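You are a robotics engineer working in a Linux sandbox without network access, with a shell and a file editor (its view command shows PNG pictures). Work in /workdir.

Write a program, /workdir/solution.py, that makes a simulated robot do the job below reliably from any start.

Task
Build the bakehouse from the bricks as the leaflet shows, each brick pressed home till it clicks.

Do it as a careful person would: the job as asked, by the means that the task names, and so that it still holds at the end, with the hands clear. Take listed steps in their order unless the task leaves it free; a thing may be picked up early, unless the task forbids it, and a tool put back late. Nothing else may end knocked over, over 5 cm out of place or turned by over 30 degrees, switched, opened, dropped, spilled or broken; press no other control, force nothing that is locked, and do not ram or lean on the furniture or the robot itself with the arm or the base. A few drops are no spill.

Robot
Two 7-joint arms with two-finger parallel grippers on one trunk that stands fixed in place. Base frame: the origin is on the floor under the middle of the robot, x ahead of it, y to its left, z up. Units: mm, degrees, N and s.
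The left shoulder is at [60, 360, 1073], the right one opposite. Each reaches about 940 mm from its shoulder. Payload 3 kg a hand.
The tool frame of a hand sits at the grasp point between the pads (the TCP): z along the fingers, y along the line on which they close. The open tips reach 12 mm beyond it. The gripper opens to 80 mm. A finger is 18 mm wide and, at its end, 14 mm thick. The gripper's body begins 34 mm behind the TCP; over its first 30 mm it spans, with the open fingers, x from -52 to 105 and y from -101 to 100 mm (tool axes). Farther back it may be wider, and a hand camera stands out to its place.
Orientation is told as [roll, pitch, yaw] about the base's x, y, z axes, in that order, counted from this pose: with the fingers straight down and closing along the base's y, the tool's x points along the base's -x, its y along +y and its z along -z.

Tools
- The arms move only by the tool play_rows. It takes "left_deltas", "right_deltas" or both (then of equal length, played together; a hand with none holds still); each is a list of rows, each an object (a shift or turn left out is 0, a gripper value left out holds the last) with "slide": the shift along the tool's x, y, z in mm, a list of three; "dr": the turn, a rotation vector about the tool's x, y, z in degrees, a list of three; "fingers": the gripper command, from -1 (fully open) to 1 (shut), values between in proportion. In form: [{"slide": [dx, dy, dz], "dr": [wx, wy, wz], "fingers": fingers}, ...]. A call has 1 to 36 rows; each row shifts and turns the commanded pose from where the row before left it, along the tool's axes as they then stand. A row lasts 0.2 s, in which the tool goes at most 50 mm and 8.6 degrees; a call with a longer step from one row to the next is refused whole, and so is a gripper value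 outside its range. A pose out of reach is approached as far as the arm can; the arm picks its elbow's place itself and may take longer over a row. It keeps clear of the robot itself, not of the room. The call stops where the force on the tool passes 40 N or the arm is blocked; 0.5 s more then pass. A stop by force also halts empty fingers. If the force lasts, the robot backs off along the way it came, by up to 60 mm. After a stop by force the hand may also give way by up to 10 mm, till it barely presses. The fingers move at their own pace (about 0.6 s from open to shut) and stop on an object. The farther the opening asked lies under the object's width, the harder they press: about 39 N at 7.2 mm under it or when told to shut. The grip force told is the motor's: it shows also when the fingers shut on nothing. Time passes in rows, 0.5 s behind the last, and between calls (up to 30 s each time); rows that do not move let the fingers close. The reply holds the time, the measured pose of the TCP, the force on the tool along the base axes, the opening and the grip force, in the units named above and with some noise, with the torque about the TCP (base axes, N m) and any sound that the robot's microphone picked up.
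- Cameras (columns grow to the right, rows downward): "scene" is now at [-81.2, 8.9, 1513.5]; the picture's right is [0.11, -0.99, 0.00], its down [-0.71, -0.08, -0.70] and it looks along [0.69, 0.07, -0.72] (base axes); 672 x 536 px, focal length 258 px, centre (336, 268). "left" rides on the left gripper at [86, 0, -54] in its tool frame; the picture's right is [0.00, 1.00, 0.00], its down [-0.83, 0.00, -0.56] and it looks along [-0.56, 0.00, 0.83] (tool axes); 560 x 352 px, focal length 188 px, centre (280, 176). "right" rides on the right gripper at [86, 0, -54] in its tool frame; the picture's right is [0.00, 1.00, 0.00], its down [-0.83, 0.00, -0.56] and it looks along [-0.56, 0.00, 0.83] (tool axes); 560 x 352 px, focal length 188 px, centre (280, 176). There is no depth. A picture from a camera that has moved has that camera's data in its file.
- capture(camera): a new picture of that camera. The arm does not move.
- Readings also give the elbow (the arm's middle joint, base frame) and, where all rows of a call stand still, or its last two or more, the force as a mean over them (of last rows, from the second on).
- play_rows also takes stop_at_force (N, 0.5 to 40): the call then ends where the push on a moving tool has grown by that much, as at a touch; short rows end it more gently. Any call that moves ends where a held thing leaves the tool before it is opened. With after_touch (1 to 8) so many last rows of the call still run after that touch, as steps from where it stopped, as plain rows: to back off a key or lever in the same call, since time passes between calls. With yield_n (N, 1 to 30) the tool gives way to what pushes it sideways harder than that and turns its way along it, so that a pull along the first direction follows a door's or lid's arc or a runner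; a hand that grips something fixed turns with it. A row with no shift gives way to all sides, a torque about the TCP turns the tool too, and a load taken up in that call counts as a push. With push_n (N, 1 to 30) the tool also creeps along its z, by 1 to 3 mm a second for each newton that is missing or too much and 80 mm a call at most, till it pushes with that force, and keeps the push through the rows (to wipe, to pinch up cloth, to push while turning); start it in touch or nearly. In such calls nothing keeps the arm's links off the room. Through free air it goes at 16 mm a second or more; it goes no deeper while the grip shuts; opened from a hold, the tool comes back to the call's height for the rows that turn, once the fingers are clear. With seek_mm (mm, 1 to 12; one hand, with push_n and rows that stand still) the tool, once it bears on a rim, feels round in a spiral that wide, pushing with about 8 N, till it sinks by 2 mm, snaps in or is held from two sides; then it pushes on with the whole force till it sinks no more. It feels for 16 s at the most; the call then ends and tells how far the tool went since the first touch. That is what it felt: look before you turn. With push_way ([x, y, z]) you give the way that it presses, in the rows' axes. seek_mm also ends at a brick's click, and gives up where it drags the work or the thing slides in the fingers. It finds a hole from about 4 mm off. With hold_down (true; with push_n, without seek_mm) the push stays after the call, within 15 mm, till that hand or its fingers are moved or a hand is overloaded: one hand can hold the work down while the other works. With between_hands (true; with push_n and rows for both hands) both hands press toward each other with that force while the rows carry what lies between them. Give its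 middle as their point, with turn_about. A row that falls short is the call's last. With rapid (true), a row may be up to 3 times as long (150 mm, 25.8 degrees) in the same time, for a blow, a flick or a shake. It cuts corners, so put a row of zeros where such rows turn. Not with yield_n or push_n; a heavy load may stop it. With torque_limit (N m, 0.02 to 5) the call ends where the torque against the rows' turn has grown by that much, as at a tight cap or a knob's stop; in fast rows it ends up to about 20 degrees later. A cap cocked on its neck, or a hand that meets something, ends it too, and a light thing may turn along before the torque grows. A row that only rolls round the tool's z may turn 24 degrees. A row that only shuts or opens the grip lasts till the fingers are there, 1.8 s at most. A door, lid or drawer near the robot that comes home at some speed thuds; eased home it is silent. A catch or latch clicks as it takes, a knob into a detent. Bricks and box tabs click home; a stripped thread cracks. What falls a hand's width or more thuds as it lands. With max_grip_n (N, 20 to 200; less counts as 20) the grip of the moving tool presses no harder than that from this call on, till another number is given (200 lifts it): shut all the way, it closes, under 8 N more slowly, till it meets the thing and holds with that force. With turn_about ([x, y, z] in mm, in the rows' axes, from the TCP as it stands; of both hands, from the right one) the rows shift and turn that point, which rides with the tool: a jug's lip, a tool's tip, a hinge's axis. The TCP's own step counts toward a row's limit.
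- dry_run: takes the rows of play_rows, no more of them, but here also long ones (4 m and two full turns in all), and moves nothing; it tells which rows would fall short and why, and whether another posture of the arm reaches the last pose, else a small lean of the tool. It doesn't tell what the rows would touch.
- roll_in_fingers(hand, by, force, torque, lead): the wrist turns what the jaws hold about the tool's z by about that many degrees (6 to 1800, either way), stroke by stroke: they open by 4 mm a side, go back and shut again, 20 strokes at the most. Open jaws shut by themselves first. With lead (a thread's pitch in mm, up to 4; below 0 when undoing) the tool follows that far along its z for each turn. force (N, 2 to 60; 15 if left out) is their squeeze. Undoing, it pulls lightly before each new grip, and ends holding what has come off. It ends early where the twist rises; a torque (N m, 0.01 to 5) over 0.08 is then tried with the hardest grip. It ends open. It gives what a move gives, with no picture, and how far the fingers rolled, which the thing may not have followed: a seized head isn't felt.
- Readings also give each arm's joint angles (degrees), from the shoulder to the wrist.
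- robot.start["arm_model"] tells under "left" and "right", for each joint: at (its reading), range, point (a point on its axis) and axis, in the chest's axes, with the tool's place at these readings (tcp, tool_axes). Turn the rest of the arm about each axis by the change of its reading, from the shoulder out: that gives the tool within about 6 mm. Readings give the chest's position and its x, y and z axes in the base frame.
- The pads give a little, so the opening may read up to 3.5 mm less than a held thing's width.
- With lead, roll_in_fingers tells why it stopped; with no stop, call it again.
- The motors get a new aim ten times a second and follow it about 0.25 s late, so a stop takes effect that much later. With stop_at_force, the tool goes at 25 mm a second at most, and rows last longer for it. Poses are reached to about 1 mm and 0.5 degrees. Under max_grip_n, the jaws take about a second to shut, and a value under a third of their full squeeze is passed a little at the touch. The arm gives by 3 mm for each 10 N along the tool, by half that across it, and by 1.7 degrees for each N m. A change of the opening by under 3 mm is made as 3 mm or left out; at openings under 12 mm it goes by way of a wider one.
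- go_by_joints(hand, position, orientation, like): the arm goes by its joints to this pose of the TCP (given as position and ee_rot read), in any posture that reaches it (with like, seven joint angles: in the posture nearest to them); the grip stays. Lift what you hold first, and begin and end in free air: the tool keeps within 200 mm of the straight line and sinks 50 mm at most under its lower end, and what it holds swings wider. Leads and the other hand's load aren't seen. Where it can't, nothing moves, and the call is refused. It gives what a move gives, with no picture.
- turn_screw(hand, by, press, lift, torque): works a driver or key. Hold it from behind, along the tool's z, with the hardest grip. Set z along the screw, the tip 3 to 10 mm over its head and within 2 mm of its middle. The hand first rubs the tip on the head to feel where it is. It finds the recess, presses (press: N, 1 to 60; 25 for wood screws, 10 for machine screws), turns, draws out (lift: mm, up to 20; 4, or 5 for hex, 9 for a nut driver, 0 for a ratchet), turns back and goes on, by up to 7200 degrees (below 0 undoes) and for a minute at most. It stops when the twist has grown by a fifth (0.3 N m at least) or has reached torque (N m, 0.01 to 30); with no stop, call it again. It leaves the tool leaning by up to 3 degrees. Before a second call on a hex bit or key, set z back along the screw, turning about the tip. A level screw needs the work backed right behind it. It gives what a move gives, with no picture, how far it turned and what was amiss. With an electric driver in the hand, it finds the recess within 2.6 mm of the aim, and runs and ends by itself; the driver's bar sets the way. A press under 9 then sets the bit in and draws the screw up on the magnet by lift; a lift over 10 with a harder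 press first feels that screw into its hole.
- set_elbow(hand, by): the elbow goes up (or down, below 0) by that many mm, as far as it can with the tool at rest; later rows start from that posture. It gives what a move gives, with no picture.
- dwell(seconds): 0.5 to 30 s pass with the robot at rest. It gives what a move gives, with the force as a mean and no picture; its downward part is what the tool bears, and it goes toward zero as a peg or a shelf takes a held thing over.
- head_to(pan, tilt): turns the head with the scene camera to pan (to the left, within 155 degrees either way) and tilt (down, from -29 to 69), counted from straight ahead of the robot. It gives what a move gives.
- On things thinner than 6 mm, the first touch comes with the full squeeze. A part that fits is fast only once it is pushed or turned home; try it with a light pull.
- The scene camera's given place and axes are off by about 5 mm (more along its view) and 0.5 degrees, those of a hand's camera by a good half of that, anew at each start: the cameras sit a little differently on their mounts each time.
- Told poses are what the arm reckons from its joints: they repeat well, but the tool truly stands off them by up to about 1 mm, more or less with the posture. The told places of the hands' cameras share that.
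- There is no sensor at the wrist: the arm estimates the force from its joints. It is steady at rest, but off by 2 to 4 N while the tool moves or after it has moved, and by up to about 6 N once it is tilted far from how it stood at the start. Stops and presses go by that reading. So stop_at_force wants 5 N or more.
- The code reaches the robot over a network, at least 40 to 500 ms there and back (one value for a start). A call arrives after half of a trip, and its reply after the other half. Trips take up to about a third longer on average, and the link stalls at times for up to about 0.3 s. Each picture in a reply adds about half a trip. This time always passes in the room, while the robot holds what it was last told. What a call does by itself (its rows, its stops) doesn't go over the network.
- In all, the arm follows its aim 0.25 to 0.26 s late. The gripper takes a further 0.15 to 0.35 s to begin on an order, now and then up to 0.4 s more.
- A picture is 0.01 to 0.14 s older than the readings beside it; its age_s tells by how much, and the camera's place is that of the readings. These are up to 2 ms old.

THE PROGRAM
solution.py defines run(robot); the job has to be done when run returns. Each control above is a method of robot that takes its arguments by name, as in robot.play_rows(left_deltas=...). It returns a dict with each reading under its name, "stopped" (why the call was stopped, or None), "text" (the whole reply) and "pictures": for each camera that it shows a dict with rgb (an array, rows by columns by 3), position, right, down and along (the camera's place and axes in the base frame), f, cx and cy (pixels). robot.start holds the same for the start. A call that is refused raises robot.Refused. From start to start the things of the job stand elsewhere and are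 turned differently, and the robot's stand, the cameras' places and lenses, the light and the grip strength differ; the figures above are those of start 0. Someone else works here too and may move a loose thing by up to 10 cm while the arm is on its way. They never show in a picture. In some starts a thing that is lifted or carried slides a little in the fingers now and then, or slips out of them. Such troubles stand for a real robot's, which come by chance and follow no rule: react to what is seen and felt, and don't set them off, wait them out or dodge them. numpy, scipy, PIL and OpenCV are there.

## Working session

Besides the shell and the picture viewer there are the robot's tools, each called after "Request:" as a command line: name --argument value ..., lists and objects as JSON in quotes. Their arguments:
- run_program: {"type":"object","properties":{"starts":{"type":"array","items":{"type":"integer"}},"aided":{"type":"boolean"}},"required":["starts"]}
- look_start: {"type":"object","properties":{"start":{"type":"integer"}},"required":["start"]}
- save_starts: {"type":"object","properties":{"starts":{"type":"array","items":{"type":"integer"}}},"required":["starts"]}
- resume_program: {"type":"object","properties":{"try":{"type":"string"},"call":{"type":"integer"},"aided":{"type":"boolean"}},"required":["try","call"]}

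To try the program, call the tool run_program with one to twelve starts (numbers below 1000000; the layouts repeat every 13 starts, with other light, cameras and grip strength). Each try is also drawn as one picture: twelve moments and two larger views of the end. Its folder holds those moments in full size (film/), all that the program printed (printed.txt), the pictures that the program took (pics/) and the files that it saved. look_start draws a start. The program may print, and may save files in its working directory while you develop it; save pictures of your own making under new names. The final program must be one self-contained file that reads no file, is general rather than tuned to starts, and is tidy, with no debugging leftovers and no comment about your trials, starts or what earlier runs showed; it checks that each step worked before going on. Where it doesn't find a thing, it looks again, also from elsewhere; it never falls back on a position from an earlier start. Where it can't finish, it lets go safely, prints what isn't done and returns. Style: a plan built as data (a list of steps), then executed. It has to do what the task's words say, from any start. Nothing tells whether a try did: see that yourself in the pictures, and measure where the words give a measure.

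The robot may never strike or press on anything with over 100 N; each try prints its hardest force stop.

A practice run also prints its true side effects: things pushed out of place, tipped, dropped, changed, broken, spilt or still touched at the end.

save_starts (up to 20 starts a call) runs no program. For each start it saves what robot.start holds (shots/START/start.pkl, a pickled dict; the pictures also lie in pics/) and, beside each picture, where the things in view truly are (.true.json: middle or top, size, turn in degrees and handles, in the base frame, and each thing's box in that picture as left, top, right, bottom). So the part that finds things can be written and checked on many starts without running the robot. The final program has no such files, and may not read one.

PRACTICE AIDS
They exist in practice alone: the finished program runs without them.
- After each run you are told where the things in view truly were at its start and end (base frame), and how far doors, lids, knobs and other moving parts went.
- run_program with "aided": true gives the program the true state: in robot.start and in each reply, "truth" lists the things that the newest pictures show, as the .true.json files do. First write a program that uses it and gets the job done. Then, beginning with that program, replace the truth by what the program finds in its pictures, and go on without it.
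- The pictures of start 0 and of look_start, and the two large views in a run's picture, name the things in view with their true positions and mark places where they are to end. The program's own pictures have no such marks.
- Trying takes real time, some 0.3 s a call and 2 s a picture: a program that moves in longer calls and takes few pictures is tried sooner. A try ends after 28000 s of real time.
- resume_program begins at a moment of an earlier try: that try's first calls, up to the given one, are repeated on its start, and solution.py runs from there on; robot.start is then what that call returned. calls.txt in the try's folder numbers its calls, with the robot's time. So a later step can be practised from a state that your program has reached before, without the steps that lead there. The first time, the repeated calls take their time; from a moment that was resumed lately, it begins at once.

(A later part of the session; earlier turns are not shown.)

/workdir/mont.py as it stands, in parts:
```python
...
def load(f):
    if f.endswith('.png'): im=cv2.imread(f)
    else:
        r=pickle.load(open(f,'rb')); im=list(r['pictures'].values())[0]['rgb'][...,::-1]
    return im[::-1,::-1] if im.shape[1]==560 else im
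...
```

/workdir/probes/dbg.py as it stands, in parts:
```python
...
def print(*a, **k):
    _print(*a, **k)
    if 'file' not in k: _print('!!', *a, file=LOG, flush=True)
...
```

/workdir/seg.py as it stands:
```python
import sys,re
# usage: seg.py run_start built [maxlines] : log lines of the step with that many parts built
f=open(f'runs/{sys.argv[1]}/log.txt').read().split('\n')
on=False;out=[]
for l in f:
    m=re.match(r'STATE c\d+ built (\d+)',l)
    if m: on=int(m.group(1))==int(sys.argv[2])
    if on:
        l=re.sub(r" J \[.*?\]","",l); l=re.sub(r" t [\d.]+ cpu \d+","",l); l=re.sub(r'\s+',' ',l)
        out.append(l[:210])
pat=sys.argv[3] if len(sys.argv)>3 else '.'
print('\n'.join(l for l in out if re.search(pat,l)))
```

View /workdir/runs/038_start232/film.png

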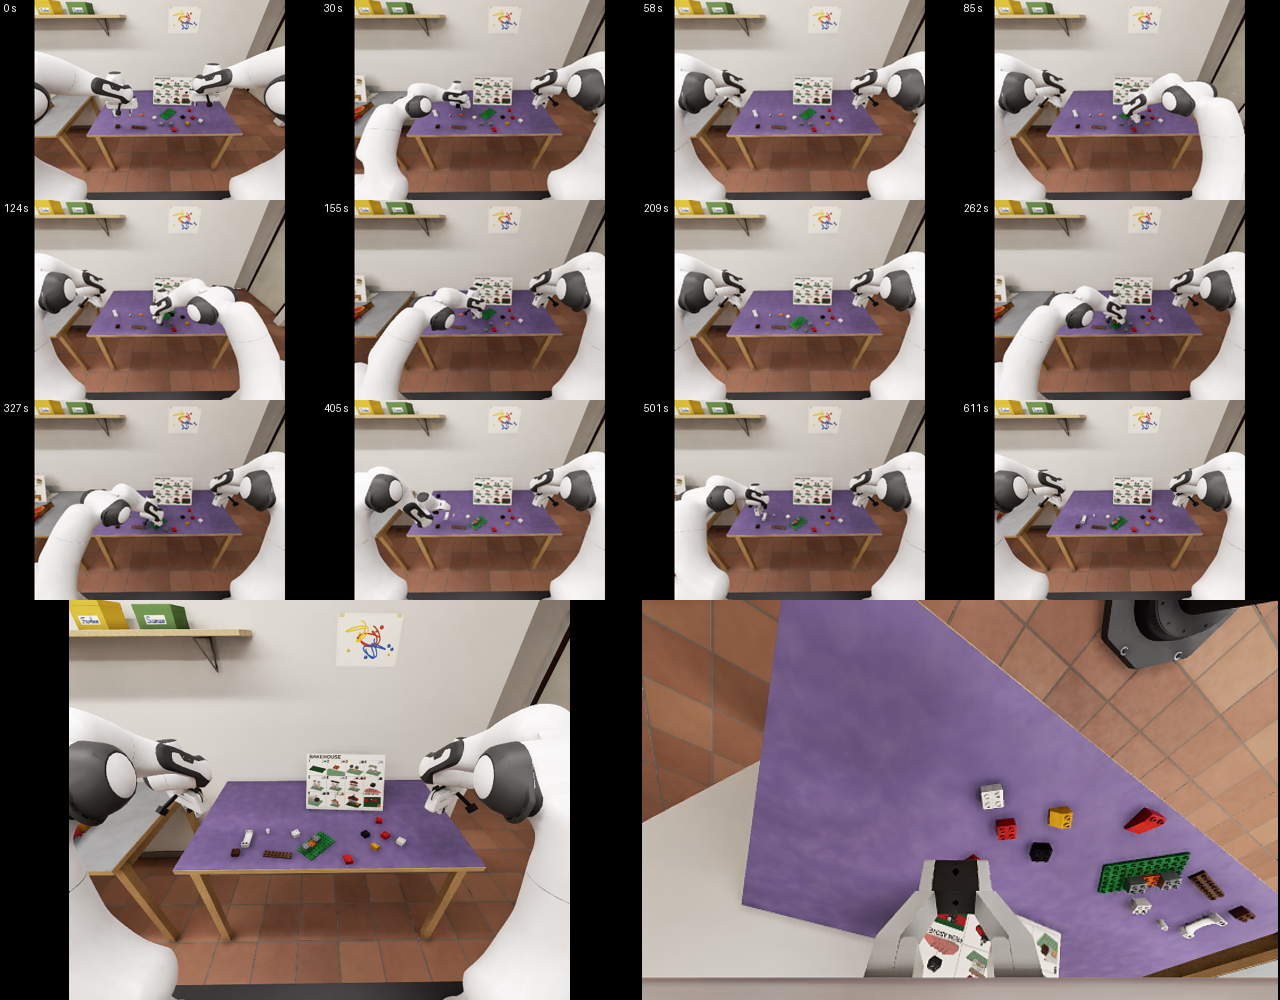

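```bash
cd /workdir; tail -32 runs/038_start232/log.txt | cut -c1-330; python - <<'P'
import pickle
d=pickle.load(open('/workdir/shots/0/start.pkl','rb')) if __import__('os').path.exists('/workdir/shots/0/start.pkl') else None
import glob; print(glob.glob('/workdir/shots/*')[:3])
d=pickle.load(open(glob.glob('/workdir/shots/*/start.pkl')[0],'rb'))
print(d['arm_model']['left'])
P
grep -h SWING runs/03[4-8]_*/log.txt | grep -v "^  SWING \w* False \[[-0-9.]*, -" | awk '{print}' | sort | uniq | head -50; grep -c "found no way" runs/*/log.txt | grep -v ":0"
```

```text
MAP 739.1 [('black brick', [743.0, -231.0], 0.9, 1), ('yellow slope', [664.0, -264.0], 0.9, 1), ('brown brick', [633.0, 358.0], 0.85, 1), ('long brown plate', [626.0, 173.0], 0.85, 1), ('red slope', [594.0, -129.0], 0.89, 1), ('red slope', [851.0, -319.0], 0.84, 1), ('red brick', [733.0, -323.0], 0.89, 1), ('white brick', [692.0
  SWING left True [22.2, 19.4, -26.0, 85.2, -164.8, -33.0, -9.0]
!! Trying again, since the left arm refused a move (it found no way there; nothing moved).
   play c299 l 2  at [ 711.3  330.  1134.9] off [-27.58  -0.24  27.58   0.1    0.    -0.  ] F [-1.3, -2.3, 0.6] w 30.4  ['left hand out of reach, approached as far as the arm can: row 1 (row 1: joint 5, 6 at its end (1 is at the shoulder); short by 19.0 mm and 0.0 degrees)']
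   play c300 l 1  at [ 710.8  330.3 1135.9] off [-27.23  -0.53  26.51   0.1    0.5    0.  ] F [-1.9, -1.9, 1.2] w 30.4  ['left hand out of reach, approached as far as the arm can: row 1 (row 1: joint 5, 6 at its end (1 is at the shoulder); short by 38.0 mm and 0.0 degrees)']
!! While recovering: the left hand didn't get where it was sent.
   play c301 l 2  at [ 711.2  330.1 1137.1] off [-27.25   0.1   27.63  -0.1    0.    -0.  ] F [-1.9, -1.8, 1.2] w 30.4  ['left hand out of reach, approached as far as the arm can: row 1 (row 1: joint 5, 6 at its end (1 is at the shoulder); short by 19.0 mm and 0.0 degrees)']
   play c302 l 1  at [ 710.9  330.2 1137.8] off [-26.96   0.01  26.92  -0.1    0.    -0.  ] F [-1.7, -1.8, 1.1] w 30.4  ['left hand out of reach, approached as far as the arm can: row 1 (row 1: joint 5, 6 at its end (1 is at the shoulder); short by 38.0 mm and 0.0 degrees)']
!! While recovering: the left hand didn't get where it was sent.
   play c303 l 2  at [ 711.1  330.1 1139. ] off [-27.39  -0.05  27.48   0.     0.     0.  ] F [-1.7, -1.9, 1.2] w 30.4  ['left hand out of reach, approached as far as the arm can: row 1 (row 1: joint 5, 6 at its end (1 is at the shoulder); short by 19.0 mm and 0.0 degrees)']
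   play c304 l 1  at [ 711.1  330.1 1140. ] off [-26.68  -0.04  26.78  -0.     0.     0.  ] F [-2.2, -2.0, 1.1] w 30.4  ['left hand out of reach, approached as far as the arm can: row 1 (row 1: joint 5, 6 at its end (1 is at the shoulder); short by 38.0 mm and 0.0 degrees)']
!! While recovering: the left hand didn't get where it was sent.
MAP 739.1 [('black brick', [743.0, -231.0], 0.9, 1), ('yellow slope', [664.0, -264.0], 0.9, 1), ('brown brick', [633.0, 358.0], 0.85, 1), ('long brown plate', [626.0, 173.0], 0.85, 1), ('red slope', [594.0, -129.0], 0.89, 1), ('red slope', [851.0, -319.0], 0.84, 1), ('red brick', [733.0, -323.0], 0.89, 1), ('white brick', [692.0
   play c305 l 36 {'stop_at_force': 7} at [712.  329.7 961.4] off [0.77 0.39 0.51 0.1  0.   0.  ] F [-0.2, -1.4, 2.3] w 30.4  
   play c306 l 36 {'stop_at_force': 7} at [713.1 329.1 783.4] off [2.1  0.98 0.75 0.   0.   0.  ] F [-1.2, -3.0, 1.0] w 30.4  
   play c307 l 9 {'stop_at_force': 7} at [713.1 328.4 761.3] off [ 8.3   1.71 -5.4   0.    0.    0.  ] F [0.5, -1.8, 2.5] w 30.4 stopped in row 7 (left hand): the force on the tool changed by as much 
   play c308 l 1 {'max_grip_n': 20} at [713.2 328.5 761.3] off [ 0.07 -0.1   0.07  0.   -0.   -0.  ] F [0.5, -1.8, 2.1] w 30.4  
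   play c309 l 1 {'max_grip_n': 20} at [713.1 328.5 761.3] off [-0.  -0.1 -0.   0.  -0.  -0. ] F [0.6, -1.7, 2.0] w 40.5  
  SWING left True [-18.1, 41.1, 18.2, 104.8, -152.8, 10.7, -38.5]
   call go_by_joints left [ 639.9  480.5 1033.1] None
!! Not done: step 4, the white arch.
!! Not done: step 5, the white brick.
!! Not done: step 5, the white brick.
!! Not done: step 6, the long brown plate.
!! Not done: step 7, the red brick.
!! Not done: step 7, the red slope.
!! Not done: step 7, the red slope.
!! Not done: step 8, the black brick.
!! Not done: step 9, the brown brick.
!! Not done: step 10, the white round brick.
!! Not done: step 10, the yellow slope.
END calls 313 cpu 68
['/workdir/shots/3', '/workdir/shots/39', '/workdir/shots/23']
{'at': [10.96, 2.9, 4.83, 118.2, -0.33, 58.89, 15.94], 'range': [[-164.0, 164.0], [-99.0, 99.0], [-164.0, 164.0], [6.0, 174.0], [-164.0, 164.0], [-33.0, 179.0], [-209.0, 119.0]], 'point': [[60.0, 360.0, 0.0], [60.0, 360.0, 0.0], [75.7, 357.0, 315.6], [155.0, 334.5, 311.4], [512.3, 233.0, 183.9], [512.3, 233.0, 183.9], [596.9, 208.8, 76.9]], 'axis': [[0.0, 0.0, -1.0], [0.1902, 0.9817, 0.0], [-0.0496, 0.0096, -0.9987], [0.272, 0.9623, -0.0043], [-0.8235, 0.2351, 0.5162], [0.2749, 0.9615, 0.0007], [-0.0007, -0.0005, 1.0]], 'slides': [False, False, False, False, False, False, False], 'tcp': [597.0, 208.9, -23.1], 'tool_axes': [[-1.0, 0.0004, -0.0007], [0.0004, 1.0, 0.0005], [0.0007, 0.0005, -1.0]]}
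  SWING left False [-6.2, 46.5, 3.1, 92.8, -131.7, -1.7, -52.9]
  SWING left False [16.0, 12.6, 3.4, 105.6, -0.8, 61.9, 19.6]
  SWING left False [18.6, 25.4, -22.8, 84.1, -163.2, -33.1, -9.7]
  SWING left False [21.4, 6.5, 5.3, 110.6, -0.7, 62.9, 26.9]
  SWING left False [4.5, 6.9, 4.3, 119.1, -0.6, 54.0, 9.2]
  SWING left False [5.6, 4.7, -1.1, 121.0, 0.1, 54.3, 4.3]
  SWING left False [9.5, 4.0, 5.6, 119.7, -0.4, 56.3, 15.3]
  SWING left True [-18.1, 41.1, 18.2, 104.8, -152.8, 10.7, -38.5]
  SWING left True [20.2, 22.3, -24.1, 85.0, -164.0, -32.9, -9.5]
  SWING left True [20.5, 21.8, -24.4, 84.8, -164.2, -33.0, -9.4]
  SWING left True [20.9, 21.0, -24.7, 85.2, -164.4, -32.9, -9.2]
  SWING left True [21.1, 20.5, -24.9, 85.0, -164.6, -33.0, -9.1]
  SWING left True [21.6, 19.8, -25.3, 85.2, -164.9, -33.0, -8.9]
  SWING left True [22.2, 19.4, -26.0, 85.2, -164.8, -33.0, -9.0]
  SWING right False [11.3, 5.6, 5.0, 116.1, -0.5, 58.4, 16.5]
  SWING right False [12.2, 15.7, 4.4, 112.2, -1.5, 52.0, 17.4]
  SWING right False [15.3, 10.4, 3.9, 115.6, -0.9, 54.1, 19.7]
  SWING right False [15.6, 2.9, 4.6, 113.5, -0.2, 63.6, 20.3]
  SWING right False [15.6, 3.1, 4.8, 118.5, -0.3, 58.5, 20.6]
  SWING right False [17.2, 18.0, 4.9, 106.5, -1.9, 55.6, 22.9]
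  SWING right False [18.9, 10.0, 4.7, 106.9, -0.9, 63.2, 24.0]
  SWING right False [19.4, 0.1, 4.0, 119.0, 0.0, 60.9, 23.4]
  SWING right False [20.1, 6.6, 5.4, 116.1, -0.7, 57.3, 25.7]
  SWING right False [3.7, 3.2, 2.4, 113.0, -0.2, 63.7, 6.2]
  SWING right False [4.7, 3.8, 3.6, 117.1, -0.3, 59.1, 8.4]
  SWING right False [5.7, 7.3, 4.8, 124.2, -0.8, 48.5, 11.0]
  SWING right False [51.4, 36.9, -24.3, 114.1, -130.0, 16.3, -17.7]
  SWING right False [6.7, 1.1, 4.6, 125.0, -0.1, 54.1, 11.4]
  SWING right False [8.7, 2.1, 5.0, 128.1, -0.2, 49.8, 13.8]
runs/038_start232/log.txt:8
```

```bash
cd /workdir; python seg.py 038_start229 10 'look|examine|PERFORM|!!|MAP' | head -70; grep -n "blabr\|black brick" runs/038_start229/log.txt | head -8 | cut -c1-250
```

```text
 look v078 c373 left at [813.7 40.1 815.3] -58
 examine x -> black brick [825.03 22.84 738.19 0. 0. 32.5 ] 0.25 
 look v079 c376 right at [805.2 10.9 808.7] -148
 examine x -> black brick [824.1 24.72 739.97 0. 0. 31.76] 0.77 
 look v080 c379 left at [813.9 39.9 815.7] -59
 examine x -> black brick [824.87 22.91 738.42 0. 0. 32.36] 0.25 
 look v081 c382 right at [804.9 10.9 808.4] -147
 examine x -> black brick [824. 25.01 740.2 0. 0. 32.6 ] 0.79 
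 look v082 c386 left at [813. 39.5 812.5] -57
 examine x -> black brick [824.73 23.42 738.43 0. 0. 32.36] 0.26 
 look v083 c390 right at [804.1 11.7 809.3] -147
 examine x -> black brick [824.22 24.03 740.06 0. 0. 29.98] 0.78 
!! Trying again, since the looks at the black brick don't agree.
 look v084 c395 right at [768.8 -6.7 916.1] -154
MAP 740.05 [('white round brick', [891.0, 389.0], 0.84, 1), ('yellow slope', [792.0, -104.0], 0.91, 1), ('black brick', [824.0, 24.0], 0.93, 1), ('brown brick', [600.0, 271.0], 0.9, 1)]
 look v085 c397 right at [789.8 5.7 797.8] -150
 examine x -> black brick [824.54 24.39 739.22 0. 0. 33.04] 0.45 
 look v086 c400 left at [815.5 40.2 813.7] -57
 examine x -> black brick [824.7 23.56 738.42 0. 0. 32.46] 0.28 
 look v087 c403 right at [791.3 3.8 798. ] -147
 examine x -> black brick [824.17 24.69 738.9 0. 0. 32.6 ] 0.45 
 look v088 c406 left at [815. 40.1 813.4] -58
 examine x -> black brick [825.03 23.16 738.03 0. 0. 32.39] 0.26 
 look v089 c409 right at [792.2 2.7 799. ] -148
 examine x -> black brick [823.72 24.97 738.73 0. 0. 32.71] 0.46 
 look v090 c412 left at [814.3 40.5 814.3] -57
 examine x -> black brick [825.28 22.84 738.12 0. 0. 32.49] 0.24 
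!! Trying again, since the looks at the black brick don't agree.
 look v091 c417 left at [777.3 56.4 915. ] 157
MAP 740.05 [('white round brick', [891.0, 389.0], 0.84, 1), ('yellow slope', [792.0, -104.0], 0.91, 1), ('black brick', [825.0, 23.0], 0.94, 1), ('brown brick', [600.0, 271.0], 0.9, 1)]
 look v092 c420 right at [804.8 11. 808.1] -147
 examine x -> black brick [823.93 24.53 739.72 0. 0. 32.01] 0.77 
 look v093 c423 left at [814.5 40.5 813.5] -58
 examine x -> black brick [825.02 23.21 738.31 0. 0. 32.67] 0.23 
 look v094 c426 right at [804.3 10.6 807.7] -147
 examine x -> black brick [823.73 24.75 739.71 0. 0. 32.29] 0.74 
 look v095 c429 left at [813.9 40.2 814.2] -58
 examine x -> black brick [825.11 22.94 738.25 0. 0. 32.52] 0.24 
 look v096 c432 right at [804.9 10.9 808.1] -147
 examine x -> black brick [823.93 24.83 740.25 0. 0. 32.78] 0.77 
 look v097 c435 left at [814.5 40.8 814.7] -57
 examine x -> black brick [825.27 23.11 737.98 0. 0. 32.41] 0.26 
!! Trying again, since the looks at the black brick don't agree.
 look v098 c440 left at [777.8 56.2 914.5] 157
MAP 740.05 [('white round brick', [891.0, 389.0], 0.84, 1), ('yellow slope', [792.0, -104.0], 0.92, 1), ('black brick', [825.0, 23.0], 0.94, 1), ('brown brick', [600.0, 271.0], 0.9, 1)]
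 look v099 c443 right at [792.1 2.4 798.2] -148
 examine x -> black brick [824.12 24.99 738.62 0. 0. 32.6 ] 0.45 
 look v100 c446 left at [814.8 40.8 815.3] -57
 examine x -> black brick [824.93 23.25 737.61 0. 0. 32.45] 0.26 
 look v101 c449 right at [791.3 3.5 798.5] -147
 examine x -> black brick [824.01 24.81 738.77 0. 0. 32.69] 0.49 
 look v102 c452 left at [813.6 40.4 814.1] -57
 examine x -> black brick [824.95 23.33 738.62 0. 0. 32.59] 0.27 
 look v103 c455 right at [791. 2.8 797.2] -147
 examine x -> black brick [824.07 24.55 739.57 0. 0. 33.02] 0.45 
 look v104 c458 left at [814.4 40.4 815. ] -57
 examine x -> black brick [825.04 23.28 738.2 0. 0. 32.41] 0.28 
!! Trying again, since the looks at the black brick don't agree.
 look v105 c463 left at [777.2 55.5 915.4] 157
MAP 740.05 [('white round brick', [891.0, 389.0], 0.84, 1), ('yellow slope', [792.0, -104.0], 0.92, 1), ('black brick', [825.0, 23.0], 0.95, 1), ('brown brick', [600.0, 271.0], 0.9, 1)]
 look v106 c466 right at [804.9 11.5 809.4] -148
 examine x -> black brick [823.83 24.91 740.27 0. 0. 32.66] 0.72 
 look v107 c469 left at [813.7 41.1 815. ] -57
 examine x -> black brick [825.17 22.8 738.14 0. 0. 32.4 ] 0.27 
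 look v108 c472 right at [805.3 11. 808.7] -148
 examine x -> black brick [823.83 25.08 739.86 0. 0. 32.65] 0.74 
 look v109 c475 left at [814.1 41.3 814.1] -58
 examine x -> black brick [824.91 23.26 738.08 0. 0. 32.54] 0.27 
 look v110 c478 right at [804.5 11.4 809.6] -147
 examine x -> black brick [823.73 24.46 739.93 0. 0. 32.1 ] 0.75 
48:MAP 740.05 [('white round brick', [886.0, 390.0], 0.78, 1), ('grey brick', [843.0, -18.0], 0.85, 1), ('red brick', [809.0, -225.0], 0.86, 1), ('grey brick', [809.0, -302.0], 0.83, 1), ('yellow slope', [792.0, -103.0], 0.84, 1), ('orange plate', [7
86:  examine x -> black brick [878.71  40.02 739.49   0.     0.    32.5 ] 0.42 
87:PERFORM Drag left black brick [878.71  40.02  32.5 ] tilt 45 [-57.96 -15.53   0.  ]
136:  examine x -> black brick [824.53  24.94 740.17   0.     0.    31.77] 0.76 
404:STATE c371 built 10 next black brick
406:  examine x -> black brick [825.03  22.84 738.19   0.     0.    32.5 ] 0.25 
408:  examine x -> black brick [824.1   24.72 739.97   0.     0.    31.76] 0.77 
410:  examine x -> black brick [824.87  22.91 738.42   0.     0.    32.36] 0.25 
```

```bash
cd /workdir; python seg.py 038_start224 9 'bear|PUSHED|RUB|on studs|PRESS|heard|seat|load|SOUND|grip_n' | head -50; grep -c "click" runs/038_start224/log.txt; grep -n "heard\|SOUND" runs/038_start224/log.txt | sed 's/at \[.*\] w//' | cut -c1-120
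```

```text
 play c382 r 1 {'max_grip_n': 200} at [ 831.5 -333.5 755.5] off [-0.61 -0.23 -0.15 0.1 0.1 -0.09] F [0.4, 0.1, 1.8] w 30.9 
 load [-0.81 -0.12 0. 0. -0. 0.21] 0.52
 load [-0.86 -0.17 0. 0. -0. 0.16] 0.63
 seat: part off [-1.13 -0.6 32.39 0. 0.1 0.1 ]
 load [-0.37 -0.14 0. 0. -0. -0.08] 0.56
 seat: part off [ 2.52 0.61 7.7 0. -0. -0.09]
 bear c395 r 9 at [702.7 -80.7 828.3] off [ 2.73 -1.88 -10.39 0.3 0.72 -0.14] F [-1.0, 0.4, 16.5] w 30.9 
 bear c396 r 5 at [702.7 -80.8 826.2] off [ 4.27 -2.66 -13.77 0.3 0.82 -0.14] F [3.1, 1.0, 19.8] w 30.9 
 bear c397 r 4 at [702.8 -80.7 826.1] off [ 4.89 -3.07 -18.05 0.2 0.82 -0.14] F [-0.9, -0.8, 28.7] w 30.9 
 bear c398 r 10 at [702.8 -80.6 826.4] off [ 0.87 -0.89 -0.68 0.1 0.32 -0.04] F [0.9, 0.3, 0.4] w 30.9 
 PUSHED gap 0.5 clicked False red slope tool off home [ 0.41 -0.6 -0.5 0.1 0.4 0.09]
 on studs True
 play c400 r 1 {'max_grip_n': 20} at [702.8 -80.5 826.6] off [ 0.86 -0.99 -0.88 0. 0.02 -0.04] F [-0.4, 0.0, 0.8] w 31.3 
 play c401 r 1 {'max_grip_n': 20} at [702.5 -80.5 825.6] off [ 0.55 -0.96 0.12 0. 0.02 -0.04] F [0.4, -0.2, 0.0] w 41.1 
 PRESS right [ 10.7 16. 106.3]
 bear c407 r 8 at [692.7 -79.4 846.2] off [ 1.42 -1.13 -7.56 0.3 0.5 -0.11] F [1.4, 1.2, 10.9] w 0.0 
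 bear c408 r 6 at [692.6 -79.4 846.1] off [ 2.8 -2. -15.24 0.3 0.8 -0.11] F [-0.8, 0.9, 22.3] w 0.0 
 bear c409 r 3 at [692.7 -79.3 846. ] off [ 3.36 -2.4 -17.51 0.2 0.7 -0.11] F [-0.3, 0.6, 27.0] w 0.0 
 bear c410 r 10 at [692.9 -79.1 846.3] off [-0.24 -0.39 -0.25 -0.1 -0.1 -0.11] F [0.0, 1.6, 0.4] w 0.0 
 PUSHED gap 0.15 clicked False bare
 PRESS right [ 10.7 16. 106.3]
 bear c416 r 8 at [693.6 -79.9 846.2] off [ 2.09 -0.58 -7.56 0.1 0.4 -0.1 ] F [1.4, 1.2, 12.0] w 0.0 
 bear c417 r 6 at [693.6 -79.9 846.1] off [ 3.57 -1.44 -15.25 0.2 0.8 -0.1 ] F [1.7, 0.7, 24.1] w 0.0 
 bear c418 r 3 at [693.6 -79.9 846. ] off [ 4.03 -1.73 -17.53 0.2 0.8 -0.1 ] F [0.1, 0.0, 27.8] w 0.0 
 bear c419 r 10 at [693.7 -79.7 846.3] off [ 0.32 0.29 -0.25 -0.1 0.1 -0.1 ] F [0.0, 1.1, 0.6] w 0.0 
 PUSHED gap 0.15 clicked False bare
 PRESS right [ 10.7 16. 106.3]
 bear c425 r 8 at [693.5 -79.6 846.2] off [ 1.88 -0.72 -7.37 0.1 0.4 0.05] F [2.3, 1.3, 12.3] w 0.0 
 bear c426 r 6 at [693.4 -79.6 846.1] off [ 3.26 -1.57 -15.05 0.4 0.8 0.05] F [2.1, 0.8, 25.1] w 0.0 
 bear c427 r 3 at [693.4 -79.6 846. ] off [ 3.73 -1.85 -17.33 0.4 0.9 0.05] F [0.5, 0.1, 28.8] w 0.0 
 bear c428 r 10 at [693.5 -79.5 846.3] off [ 0.03 0.26 -0.05 0.1 0.1 0.05] F [0.5, 0.5, 2.1] w 0.0 
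 PUSHED gap 0.15 clicked False bare
 PRESS right [-42.7 16. 106.3]
 bear c434 r 8 at [640.9 -74.3 846.1] off [ 1.94 -0.88 -6.99 0.3 0.4 -0.28] F [1.3, 1.7, 12.9] w 0.0 
 bear c435 r 6 at [640.9 -74.1 845.9] off [ 3.35 -1.99 -14.29 0.4 0.8 -0.38] F [-1.9, 0.7, 27.2] w 0.0 
 bear c436 r 3 at [640.8 -74.1 845.9] off [ 3.69 -2.28 -16.64 0.4 1. -0.28] F [-1.1, 0.0, 30.4] w 0.0 
 bear c437 r 9 at [641. -74.1 846.2] off [ 0.25 0.03 -0.25 0.1 0.1 -0.38] F [-0.3, 0.3, 3.8] w 0.0 
 PUSHED gap 0.05 clicked False bare
 PRESS right [-16. 16. 106.3]
 bear c443 r 9 at [666.6 -76.8 846.2] off [ 1.35 -0.76 -7.92 0.1 0.4 0.05] F [-0.1, 0.2, 13.3] w 0.0 
 bear c444 r 6 at [666.5 -76.9 846.1] off [ 2.72 -1.55 -15.4 0.2 0.6 0.05] F [-1.7, 0.1, 25.3] w 0.0 
 bear c445 r 3 at [666.5 -76.9 846.1] off [ 3.18 -1.84 -17.7 0.2 0.7 0.15] F [-0.4, -0.1, 28.3] w 0.0 
 bear c446 r 10 at [666.8 -76.8 846.2] off [-0.26 0.32 -0.65 0.1 0. 0.15] F [-0.6, 0.6, 2.6] w 0.0 
 PUSHED gap 0.05 clicked False bare
 PRESS right [ 10.7 16. 106.3]
 bear c452 r 8 at [692.9 -79. 846.3] off [ 1.49 -1.45 -7.15 -0.1 0.5 0.08] F [0.6, 1.2, 11.9] w 0.0 
 bear c453 r 6 at [692.9 -79.1 846.2] off [ 2.98 -2.22 -14.74 -0. 0.8 0.08] F [0.9, 1.3, 24.5] w 0.0 
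 bear c454 r 3 at [692.9 -79. 846.1] off [ 3.44 -2.61 -17.02 -0. 0.9 0.08] F [-0.5, 0.6, 28.0] w 0.0 
 bear c455 r 10 at [693.1 -78.9 846.4] off [-0.16 -0.49 0.25 -0.4 0.1 0.08] F [-0.4, 1.1, 1.4] w 0.0 
 PUSHED gap 0.25 clicked False bare
52
138:   bear c137 l 8   0.0  ['heard: click']
168:   bear c164 r 3   30.8  ['heard: click']
217:   bear c204 r 9   30.8  ['heard: click']
253:   bear c245 l 5   30.3  ['heard: click']
278:   bear c268 r 9   30.8  ['heard: click']
303:   bear c290 l 9   30.8  ['heard: click']
331:   bear c313 l 5   30.8  ['heard: click']
361:   bear c337 r 6   30.8  ['heard: click']
399:   bear c373 r 9   30.9  ['heard: click']
536:   bear c490 r 6   30.8  ['heard: click']
581:   bear c531 r 9   30.8  ['heard: click']
646:   bear c590 l 9   14.8  ['heard: click']
711:   bear c649 r 9   30.9  ['heard: click']
756:!! Not sure: 1 of the parts weren't heard to click.
```

```bash
cd /workdir; cat >> t44.py <<'P'
print()
for r in rows:
    if 'round' not in r[1] and (abs(r[2])>3.4 or r[4]==2 and 'orange' not in r[1]): print(r[0],r[1],r[2],r[3],' '.join(f"{'R' if n==35 else ''}{z}/{F}{'c' if c else ''}" for _,n,z,F,c in r[5]))
print()
for r in rows:
    if 'orange' in r[1]: print(r[0],r[1],r[2],r[3],' '.join(f"{'R' if n==35 else ''}{z}/{F}{'c' if c else ''}" for _,n,z,F,c in r[5]))
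P
python t44.py | awk 'BEGIN{n=0} /^$/{n++} n>=2'; grep -h SOUND runs/*/log.txt | sort | uniq -c; python - <<'P'
import pickle,glob,numpy as np
d=pickle.load(open(glob.glob('/workdir/shots/*/start.pkl')[0],'rb'))
for s in ('left','right'):
    m=d['arm_model'][s]; R=np.array(m['tool_axes']); print(s,m['at'],R@np.array(m['axis'][5]),R.T@np.array(m['axis'][5]), np.sin(np.radians(m['at'][6])), m['range'])
P
```

```text
034_start200 orange plate 4.5 False 6.8/33 6.7/33 6.6/39 6.7/15 R6.7/12 6.6/21 6.5/32 6.5/37 6.6/13 R6.0/12 5.9/22 4.2/31 4.1/38 4.5/12
034_start202 long brown plate 2.49 True 3.2/22c 2.9/28 2.7/32 2.7/7 R2.7/5 2.7/16 2.6/28 2.6/31 2.6/6 R2.6/7 2.6/18 2.5/29 2.5/32 2.5/4
034_start204 white brick 2.99 True 3.8/20c 3.6/26 3.5/30 3.5/6 R3.5/4 3.5/12 3.3/24 3.2/28 3.2/4 R3.2/7 3.1/17 3.0/26 2.9/31 3.0/4
034_start206 grey brick 4.1 False 4.2/21 4.2/26 4.0/29 4.1/6 R4.0/5 3.9/14 3.9/25 3.9/28 4.0/5 R4.0/5 4.0/14 4.0/26 4.0/28 4.1/1
034_start210 white arch 6.17 False 6.2/4
036_start213 grey brick 4.4 False 4.1/19 4.1/4 R4.5/4 4.5/12 4.5/3 R4.4/6 4.4/16 4.4/1
036_start213 white brick 3.8 False 4.0/18 4.0/5 R4.0/4 4.2/13 4.2/4 R4.2/4 4.2/13 3.8/-1
036_start214 grey brick 4.2 False 4.3/20 4.3/5 R4.2/4 4.1/13 4.2/4 R4.2/5 4.1/14 4.2/1
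036_start216 grey brick 3.69 False 4.2/18 3.9/4 R4.1/4 4.2/14 4.1/5 R4.1/4 4.1/14 3.7/1
036_start220 orange plate 3.7 False 3.9/19 3.7/24 3.6/28 3.7/4 R3.6/5 3.6/15 3.6/27 3.6/30 3.6/7 R3.7/6 3.7/15 3.7/25 3.6/28 3.7/2
036_start220 grey brick 4.1 False 4.0/18 4.1/5 R4.0/5 4.2/13 4.3/4 R4.1/2 4.0/13 4.1/0
036_start220 brown brick 4.09 False 4.0/20 4.1/5 R4.1/5 4.1/13 4.1/5 R4.1/5 4.0/15 4.1/2
036_start220 brown brick 3.89 False 3.8/19 3.9/6 R3.9/6 3.8/15 3.9/6 R3.9/6 3.8/15 3.9/2
036_start221 red brick 4.2 False 4.1/25 4.3/8 R4.3/7 4.2/17 4.2/7 R4.2/7 4.2/16 4.2/1
037_start213 grey brick 4.11 False 4.2/19 4.2/6 R4.2/5 4.3/12 4.1/4 R4.1/3 4.1/13 4.1/1
038_start222 white brick 2.7 True 2.9/16 2.8/24 2.8/28 2.8/4c R2.8/4 2.8/12 2.8/23 2.8/27 2.8/4 R2.7/4 2.7/14 2.7/23 2.6/28 2.7/0
038_start222 black brick 0.0 True 3.9/20 4.0/6 R3.8/7 3.8/16 3.8/8 R2.7/3 0.0/12c 0.0/4
038_start223 grey brick 4.1 False 4.1/20 4.1/6 R4.1/5 4.0/14 4.1/6 R4.1/6 4.1/14 4.1/1
038_start224 grey brick 4.3 False 4.3/21 4.3/6 R4.3/5 4.3/14 4.3/5 R4.3/5 4.3/12 4.3/1
038_start226 grey brick 4.2 False 3.9/18 4.3/5 R4.1/3 4.0/12 4.0/3 R4.1/4 4.1/12 4.2/0
038_start230 white brick 2.4 True 2.5/16c 2.5/24 2.4/29 2.4/5 R2.5/4 2.5/14 2.4/26 2.4/30 2.5/5 R2.5/4 2.4/14 2.3/25 2.3/28 2.4/2

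034_start200 orange plate 4.5 False 6.8/33 6.7/33 6.6/39 6.7/15 R6.7/12 6.6/21 6.5/32 6.5/37 6.6/13 R6.0/12 5.9/22 4.2/31 4.1/38 4.5/12
034_start200 orange plate 1.7 False 4.4/20 3.6/24 1.4/25 1.7/4
034_start200 orange plate 1.45 False 4.4/23 1.5/22 1.5/30 1.5/4
034_start200 orange plate 3.25 False 4.1/20 3.8/24 3.2/28 3.4/5 R3.4/5 3.1/15 3.1/26 3.1/28 3.2/5 R3.1/4 3.0/15 3.0/26 3.0/29 3.2/3
034_start201 orange plate 2.4 False 2.4/16 2.4/24 2.4/28 2.3/3 R2.3/3 2.3/13 2.3/23 2.3/28 2.3/4 R2.2/5 2.2/14 2.2/26 2.2/28 2.4/0
034_start202 orange plate 1.0 False 1.1/16 1.0/27 1.0/30 1.0/1
034_start203 orange plate 1.9 False 3.6/20 3.4/24 2.4/26 2.5/5 R2.6/4 2.5/15 2.5/24 2.1/28 1.9/-1
034_start204 orange plate 1.5 False 1.6/18 1.6/26 1.5/31 1.5/4
034_start205 orange plate 1.5 False 1.5/14 1.4/25 1.4/28 1.5/2
034_start206 orange plate 1.4 False 3.5/18 1.4/22 1.3/28 1.4/1
034_start207 orange plate 1.1 False 3.5/19 2.5/23 1.7/26 1.1/2
034_start208 orange plate 2.1 False 2.3/16 2.3/25 2.3/29 2.2/6 R2.2/4 2.2/14 2.2/24 2.1/30 2.1/1
034_start209 orange plate 1.5 False 1.5/16 1.5/24 1.5/29 1.5/2
034_start210 orange plate 1.2 False 1.3/18 1.2/28 1.2/32 1.2/5
034_start211 orange plate 2.5 False 4.0/21 3.8/25 2.8/28 2.9/6 R2.9/6 2.8/16 2.7/27 2.5/30 2.5/6 R2.5/5 2.4/14 2.4/26 2.4/30 2.5/3
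034_start211 orange plate 1.05 False 0.9/15 0.9/25 0.9/30 1.0/2
035_start200 orange plate 2.3 False 2.2/18 2.2/28 2.2/30 2.2/7 R2.4/6 2.4/16 2.4/26 2.4/29 2.4/6 R2.2/6 2.2/15 2.2/27 2.2/30 2.3/3
036_start204 orange plate 2.1 False 1.6/14 1.6/23 1.6/28 2.1/0
036_start210 orange plate 1.7 False 1.9/14 1.9/22 1.8/27 1.7/0
036_start212 orange plate 1.99 False 2.0/13 1.9/22 1.9/27 2.0/0
036_start213 orange plate 2.2 False 2.2/15 2.1/23 2.1/27 2.2/2
036_start214 orange plate 3.0 False 3.9/18 3.6/22 3.4/27 3.5/4 R3.2/4 3.2/12 3.2/24 2.9/27 3.0/3 R3.0/3 3.1/12 3.0/24 3.0/28 3.0/-1
036_start215 orange plate 3.1 False 2.8/17 2.8/24 2.7/29 2.7/5 R2.7/6 2.7/14 2.7/25 2.7/27 2.7/6 R2.9/6 2.9/15 2.9/25 2.8/28 3.1/1
036_start216 orange plate 1.8 False 1.8/17 1.7/26 1.7/29 1.8/3
036_start217 orange plate 2.8 False 2.4/16 2.4/26 2.4/29 2.4/6 R2.4/6 2.4/14 2.4/25 2.4/29 2.7/7 R2.7/5 2.7/14 2.7/25 2.7/28 2.8/0
036_start218 orange plate 0.8 False 0.9/14 0.9/26 0.9/28 0.8/2
036_start219 orange plate 2.1 False 1.7/18 1.7/28 1.7/30 2.1/4
036_start220 orange plate 3.7 False 3.9/19 3.7/24 3.6/28 3.7/4 R3.6/5 3.6/15 3.6/27 3.6/30 3.6/7 R3.7/6 3.7/15 3.7/25 3.6/28 3.7/2
036_start220 orange plate 1.3 False 3.5/17 3.4/24 3.3/26 15.8/-1 R1.3/-1
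036_start221 orange plate 2.1 False 2.2/15 2.2/25 2.2/27 2.2/4 R2.1/4 2.1/15 2.1/24 2.1/30 2.1/1
037_start213 orange plate 1.9 False 1.8/15 1.8/23 1.8/27 1.9/0
038_start222 orange plate 1.9 False 2.4/16 2.2/24 2.2/27 2.1/3 R2.0/3 1.9/15 1.9/25 1.9/29 1.9/2
038_start223 orange plate 0.6 True -0.1/9 -0.2/22 -0.2/26 0.6/-2c
038_start224 orange plate 1.2 False 1.2/14 1.2/25 1.2/30 1.2/1
038_start225 orange plate 1.19 False 1.3/14 1.2/25 1.2/28 1.2/0
038_start226 orange plate 1.8 False 1.9/15 1.8/23 1.8/29 1.8/0
038_start227 orange plate 1.9 False 1.9/14 1.9/23 1.9/28 1.9/0
038_start228 orange plate 1.2 False 1.2/17 1.2/28 1.1/31 1.2/3
038_start229 orange plate 1.79 False 1.8/15 1.8/26 1.8/30 1.8/0
038_start230 orange plate 2.9 False 2.9/17 2.9/24 2.9/29 2.9/4 R2.9/3 2.9/13 2.9/23 2.8/27 2.9/4 R2.9/3 2.9/14 2.9/24 2.8/27 2.9/1
038_start231 orange plate 2.1 False 2.1/18 2.1/28 2.1/31 2.1/2
038_start232 orange plate 2.5 False 2.5/16 2.4/25 2.4/28 2.5/3 R2.5/4 2.5/14 2.5/25 2.4/29 2.5/6 R2.4/4 2.4/12 2.4/24 2.4/29 2.5/0
038_start233 orange plate 2.0 False 3.9/18 3.5/23 2.8/27 2.9/4 R2.8/4 2.7/13 2.7/24 2.4/28 2.5/5 R2.3/4 2.3/13 2.2/24 1.9/28 2.0/-2
left [10.96, 2.9, 4.83, 118.2, -0.33, 58.89, 15.94] [-2.7451589e-01  9.6161031e-01 -2.6820000e-05] [-2.7451491e-01  9.6161031e-01 -4.1168000e-04] 0.2746305739718575 [[-164.0, 164.0], [-99.0, 99.0], [-164.0, 164.0], [6.0, 174.0], [-164.0, 164.0], [-33.0, 179.0], [-209.0, 119.0]]
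right [10.88, 3.82, 5.24, 120.4, -0.41, 55.78, 16.34] [2.8139594e-01 9.5957189e-01 3.5660000e-05] [2.8139598e-01 9.5957189e-01 1.4818000e-04] 0.2813367109705062 [[-164.0, 164.0], [-99.0, 99.0], [-164.0, 164.0], [6.0, 174.0], [-164.0, 164.0], [-33.0, 179.0], [-209.0, 119.0]]
```

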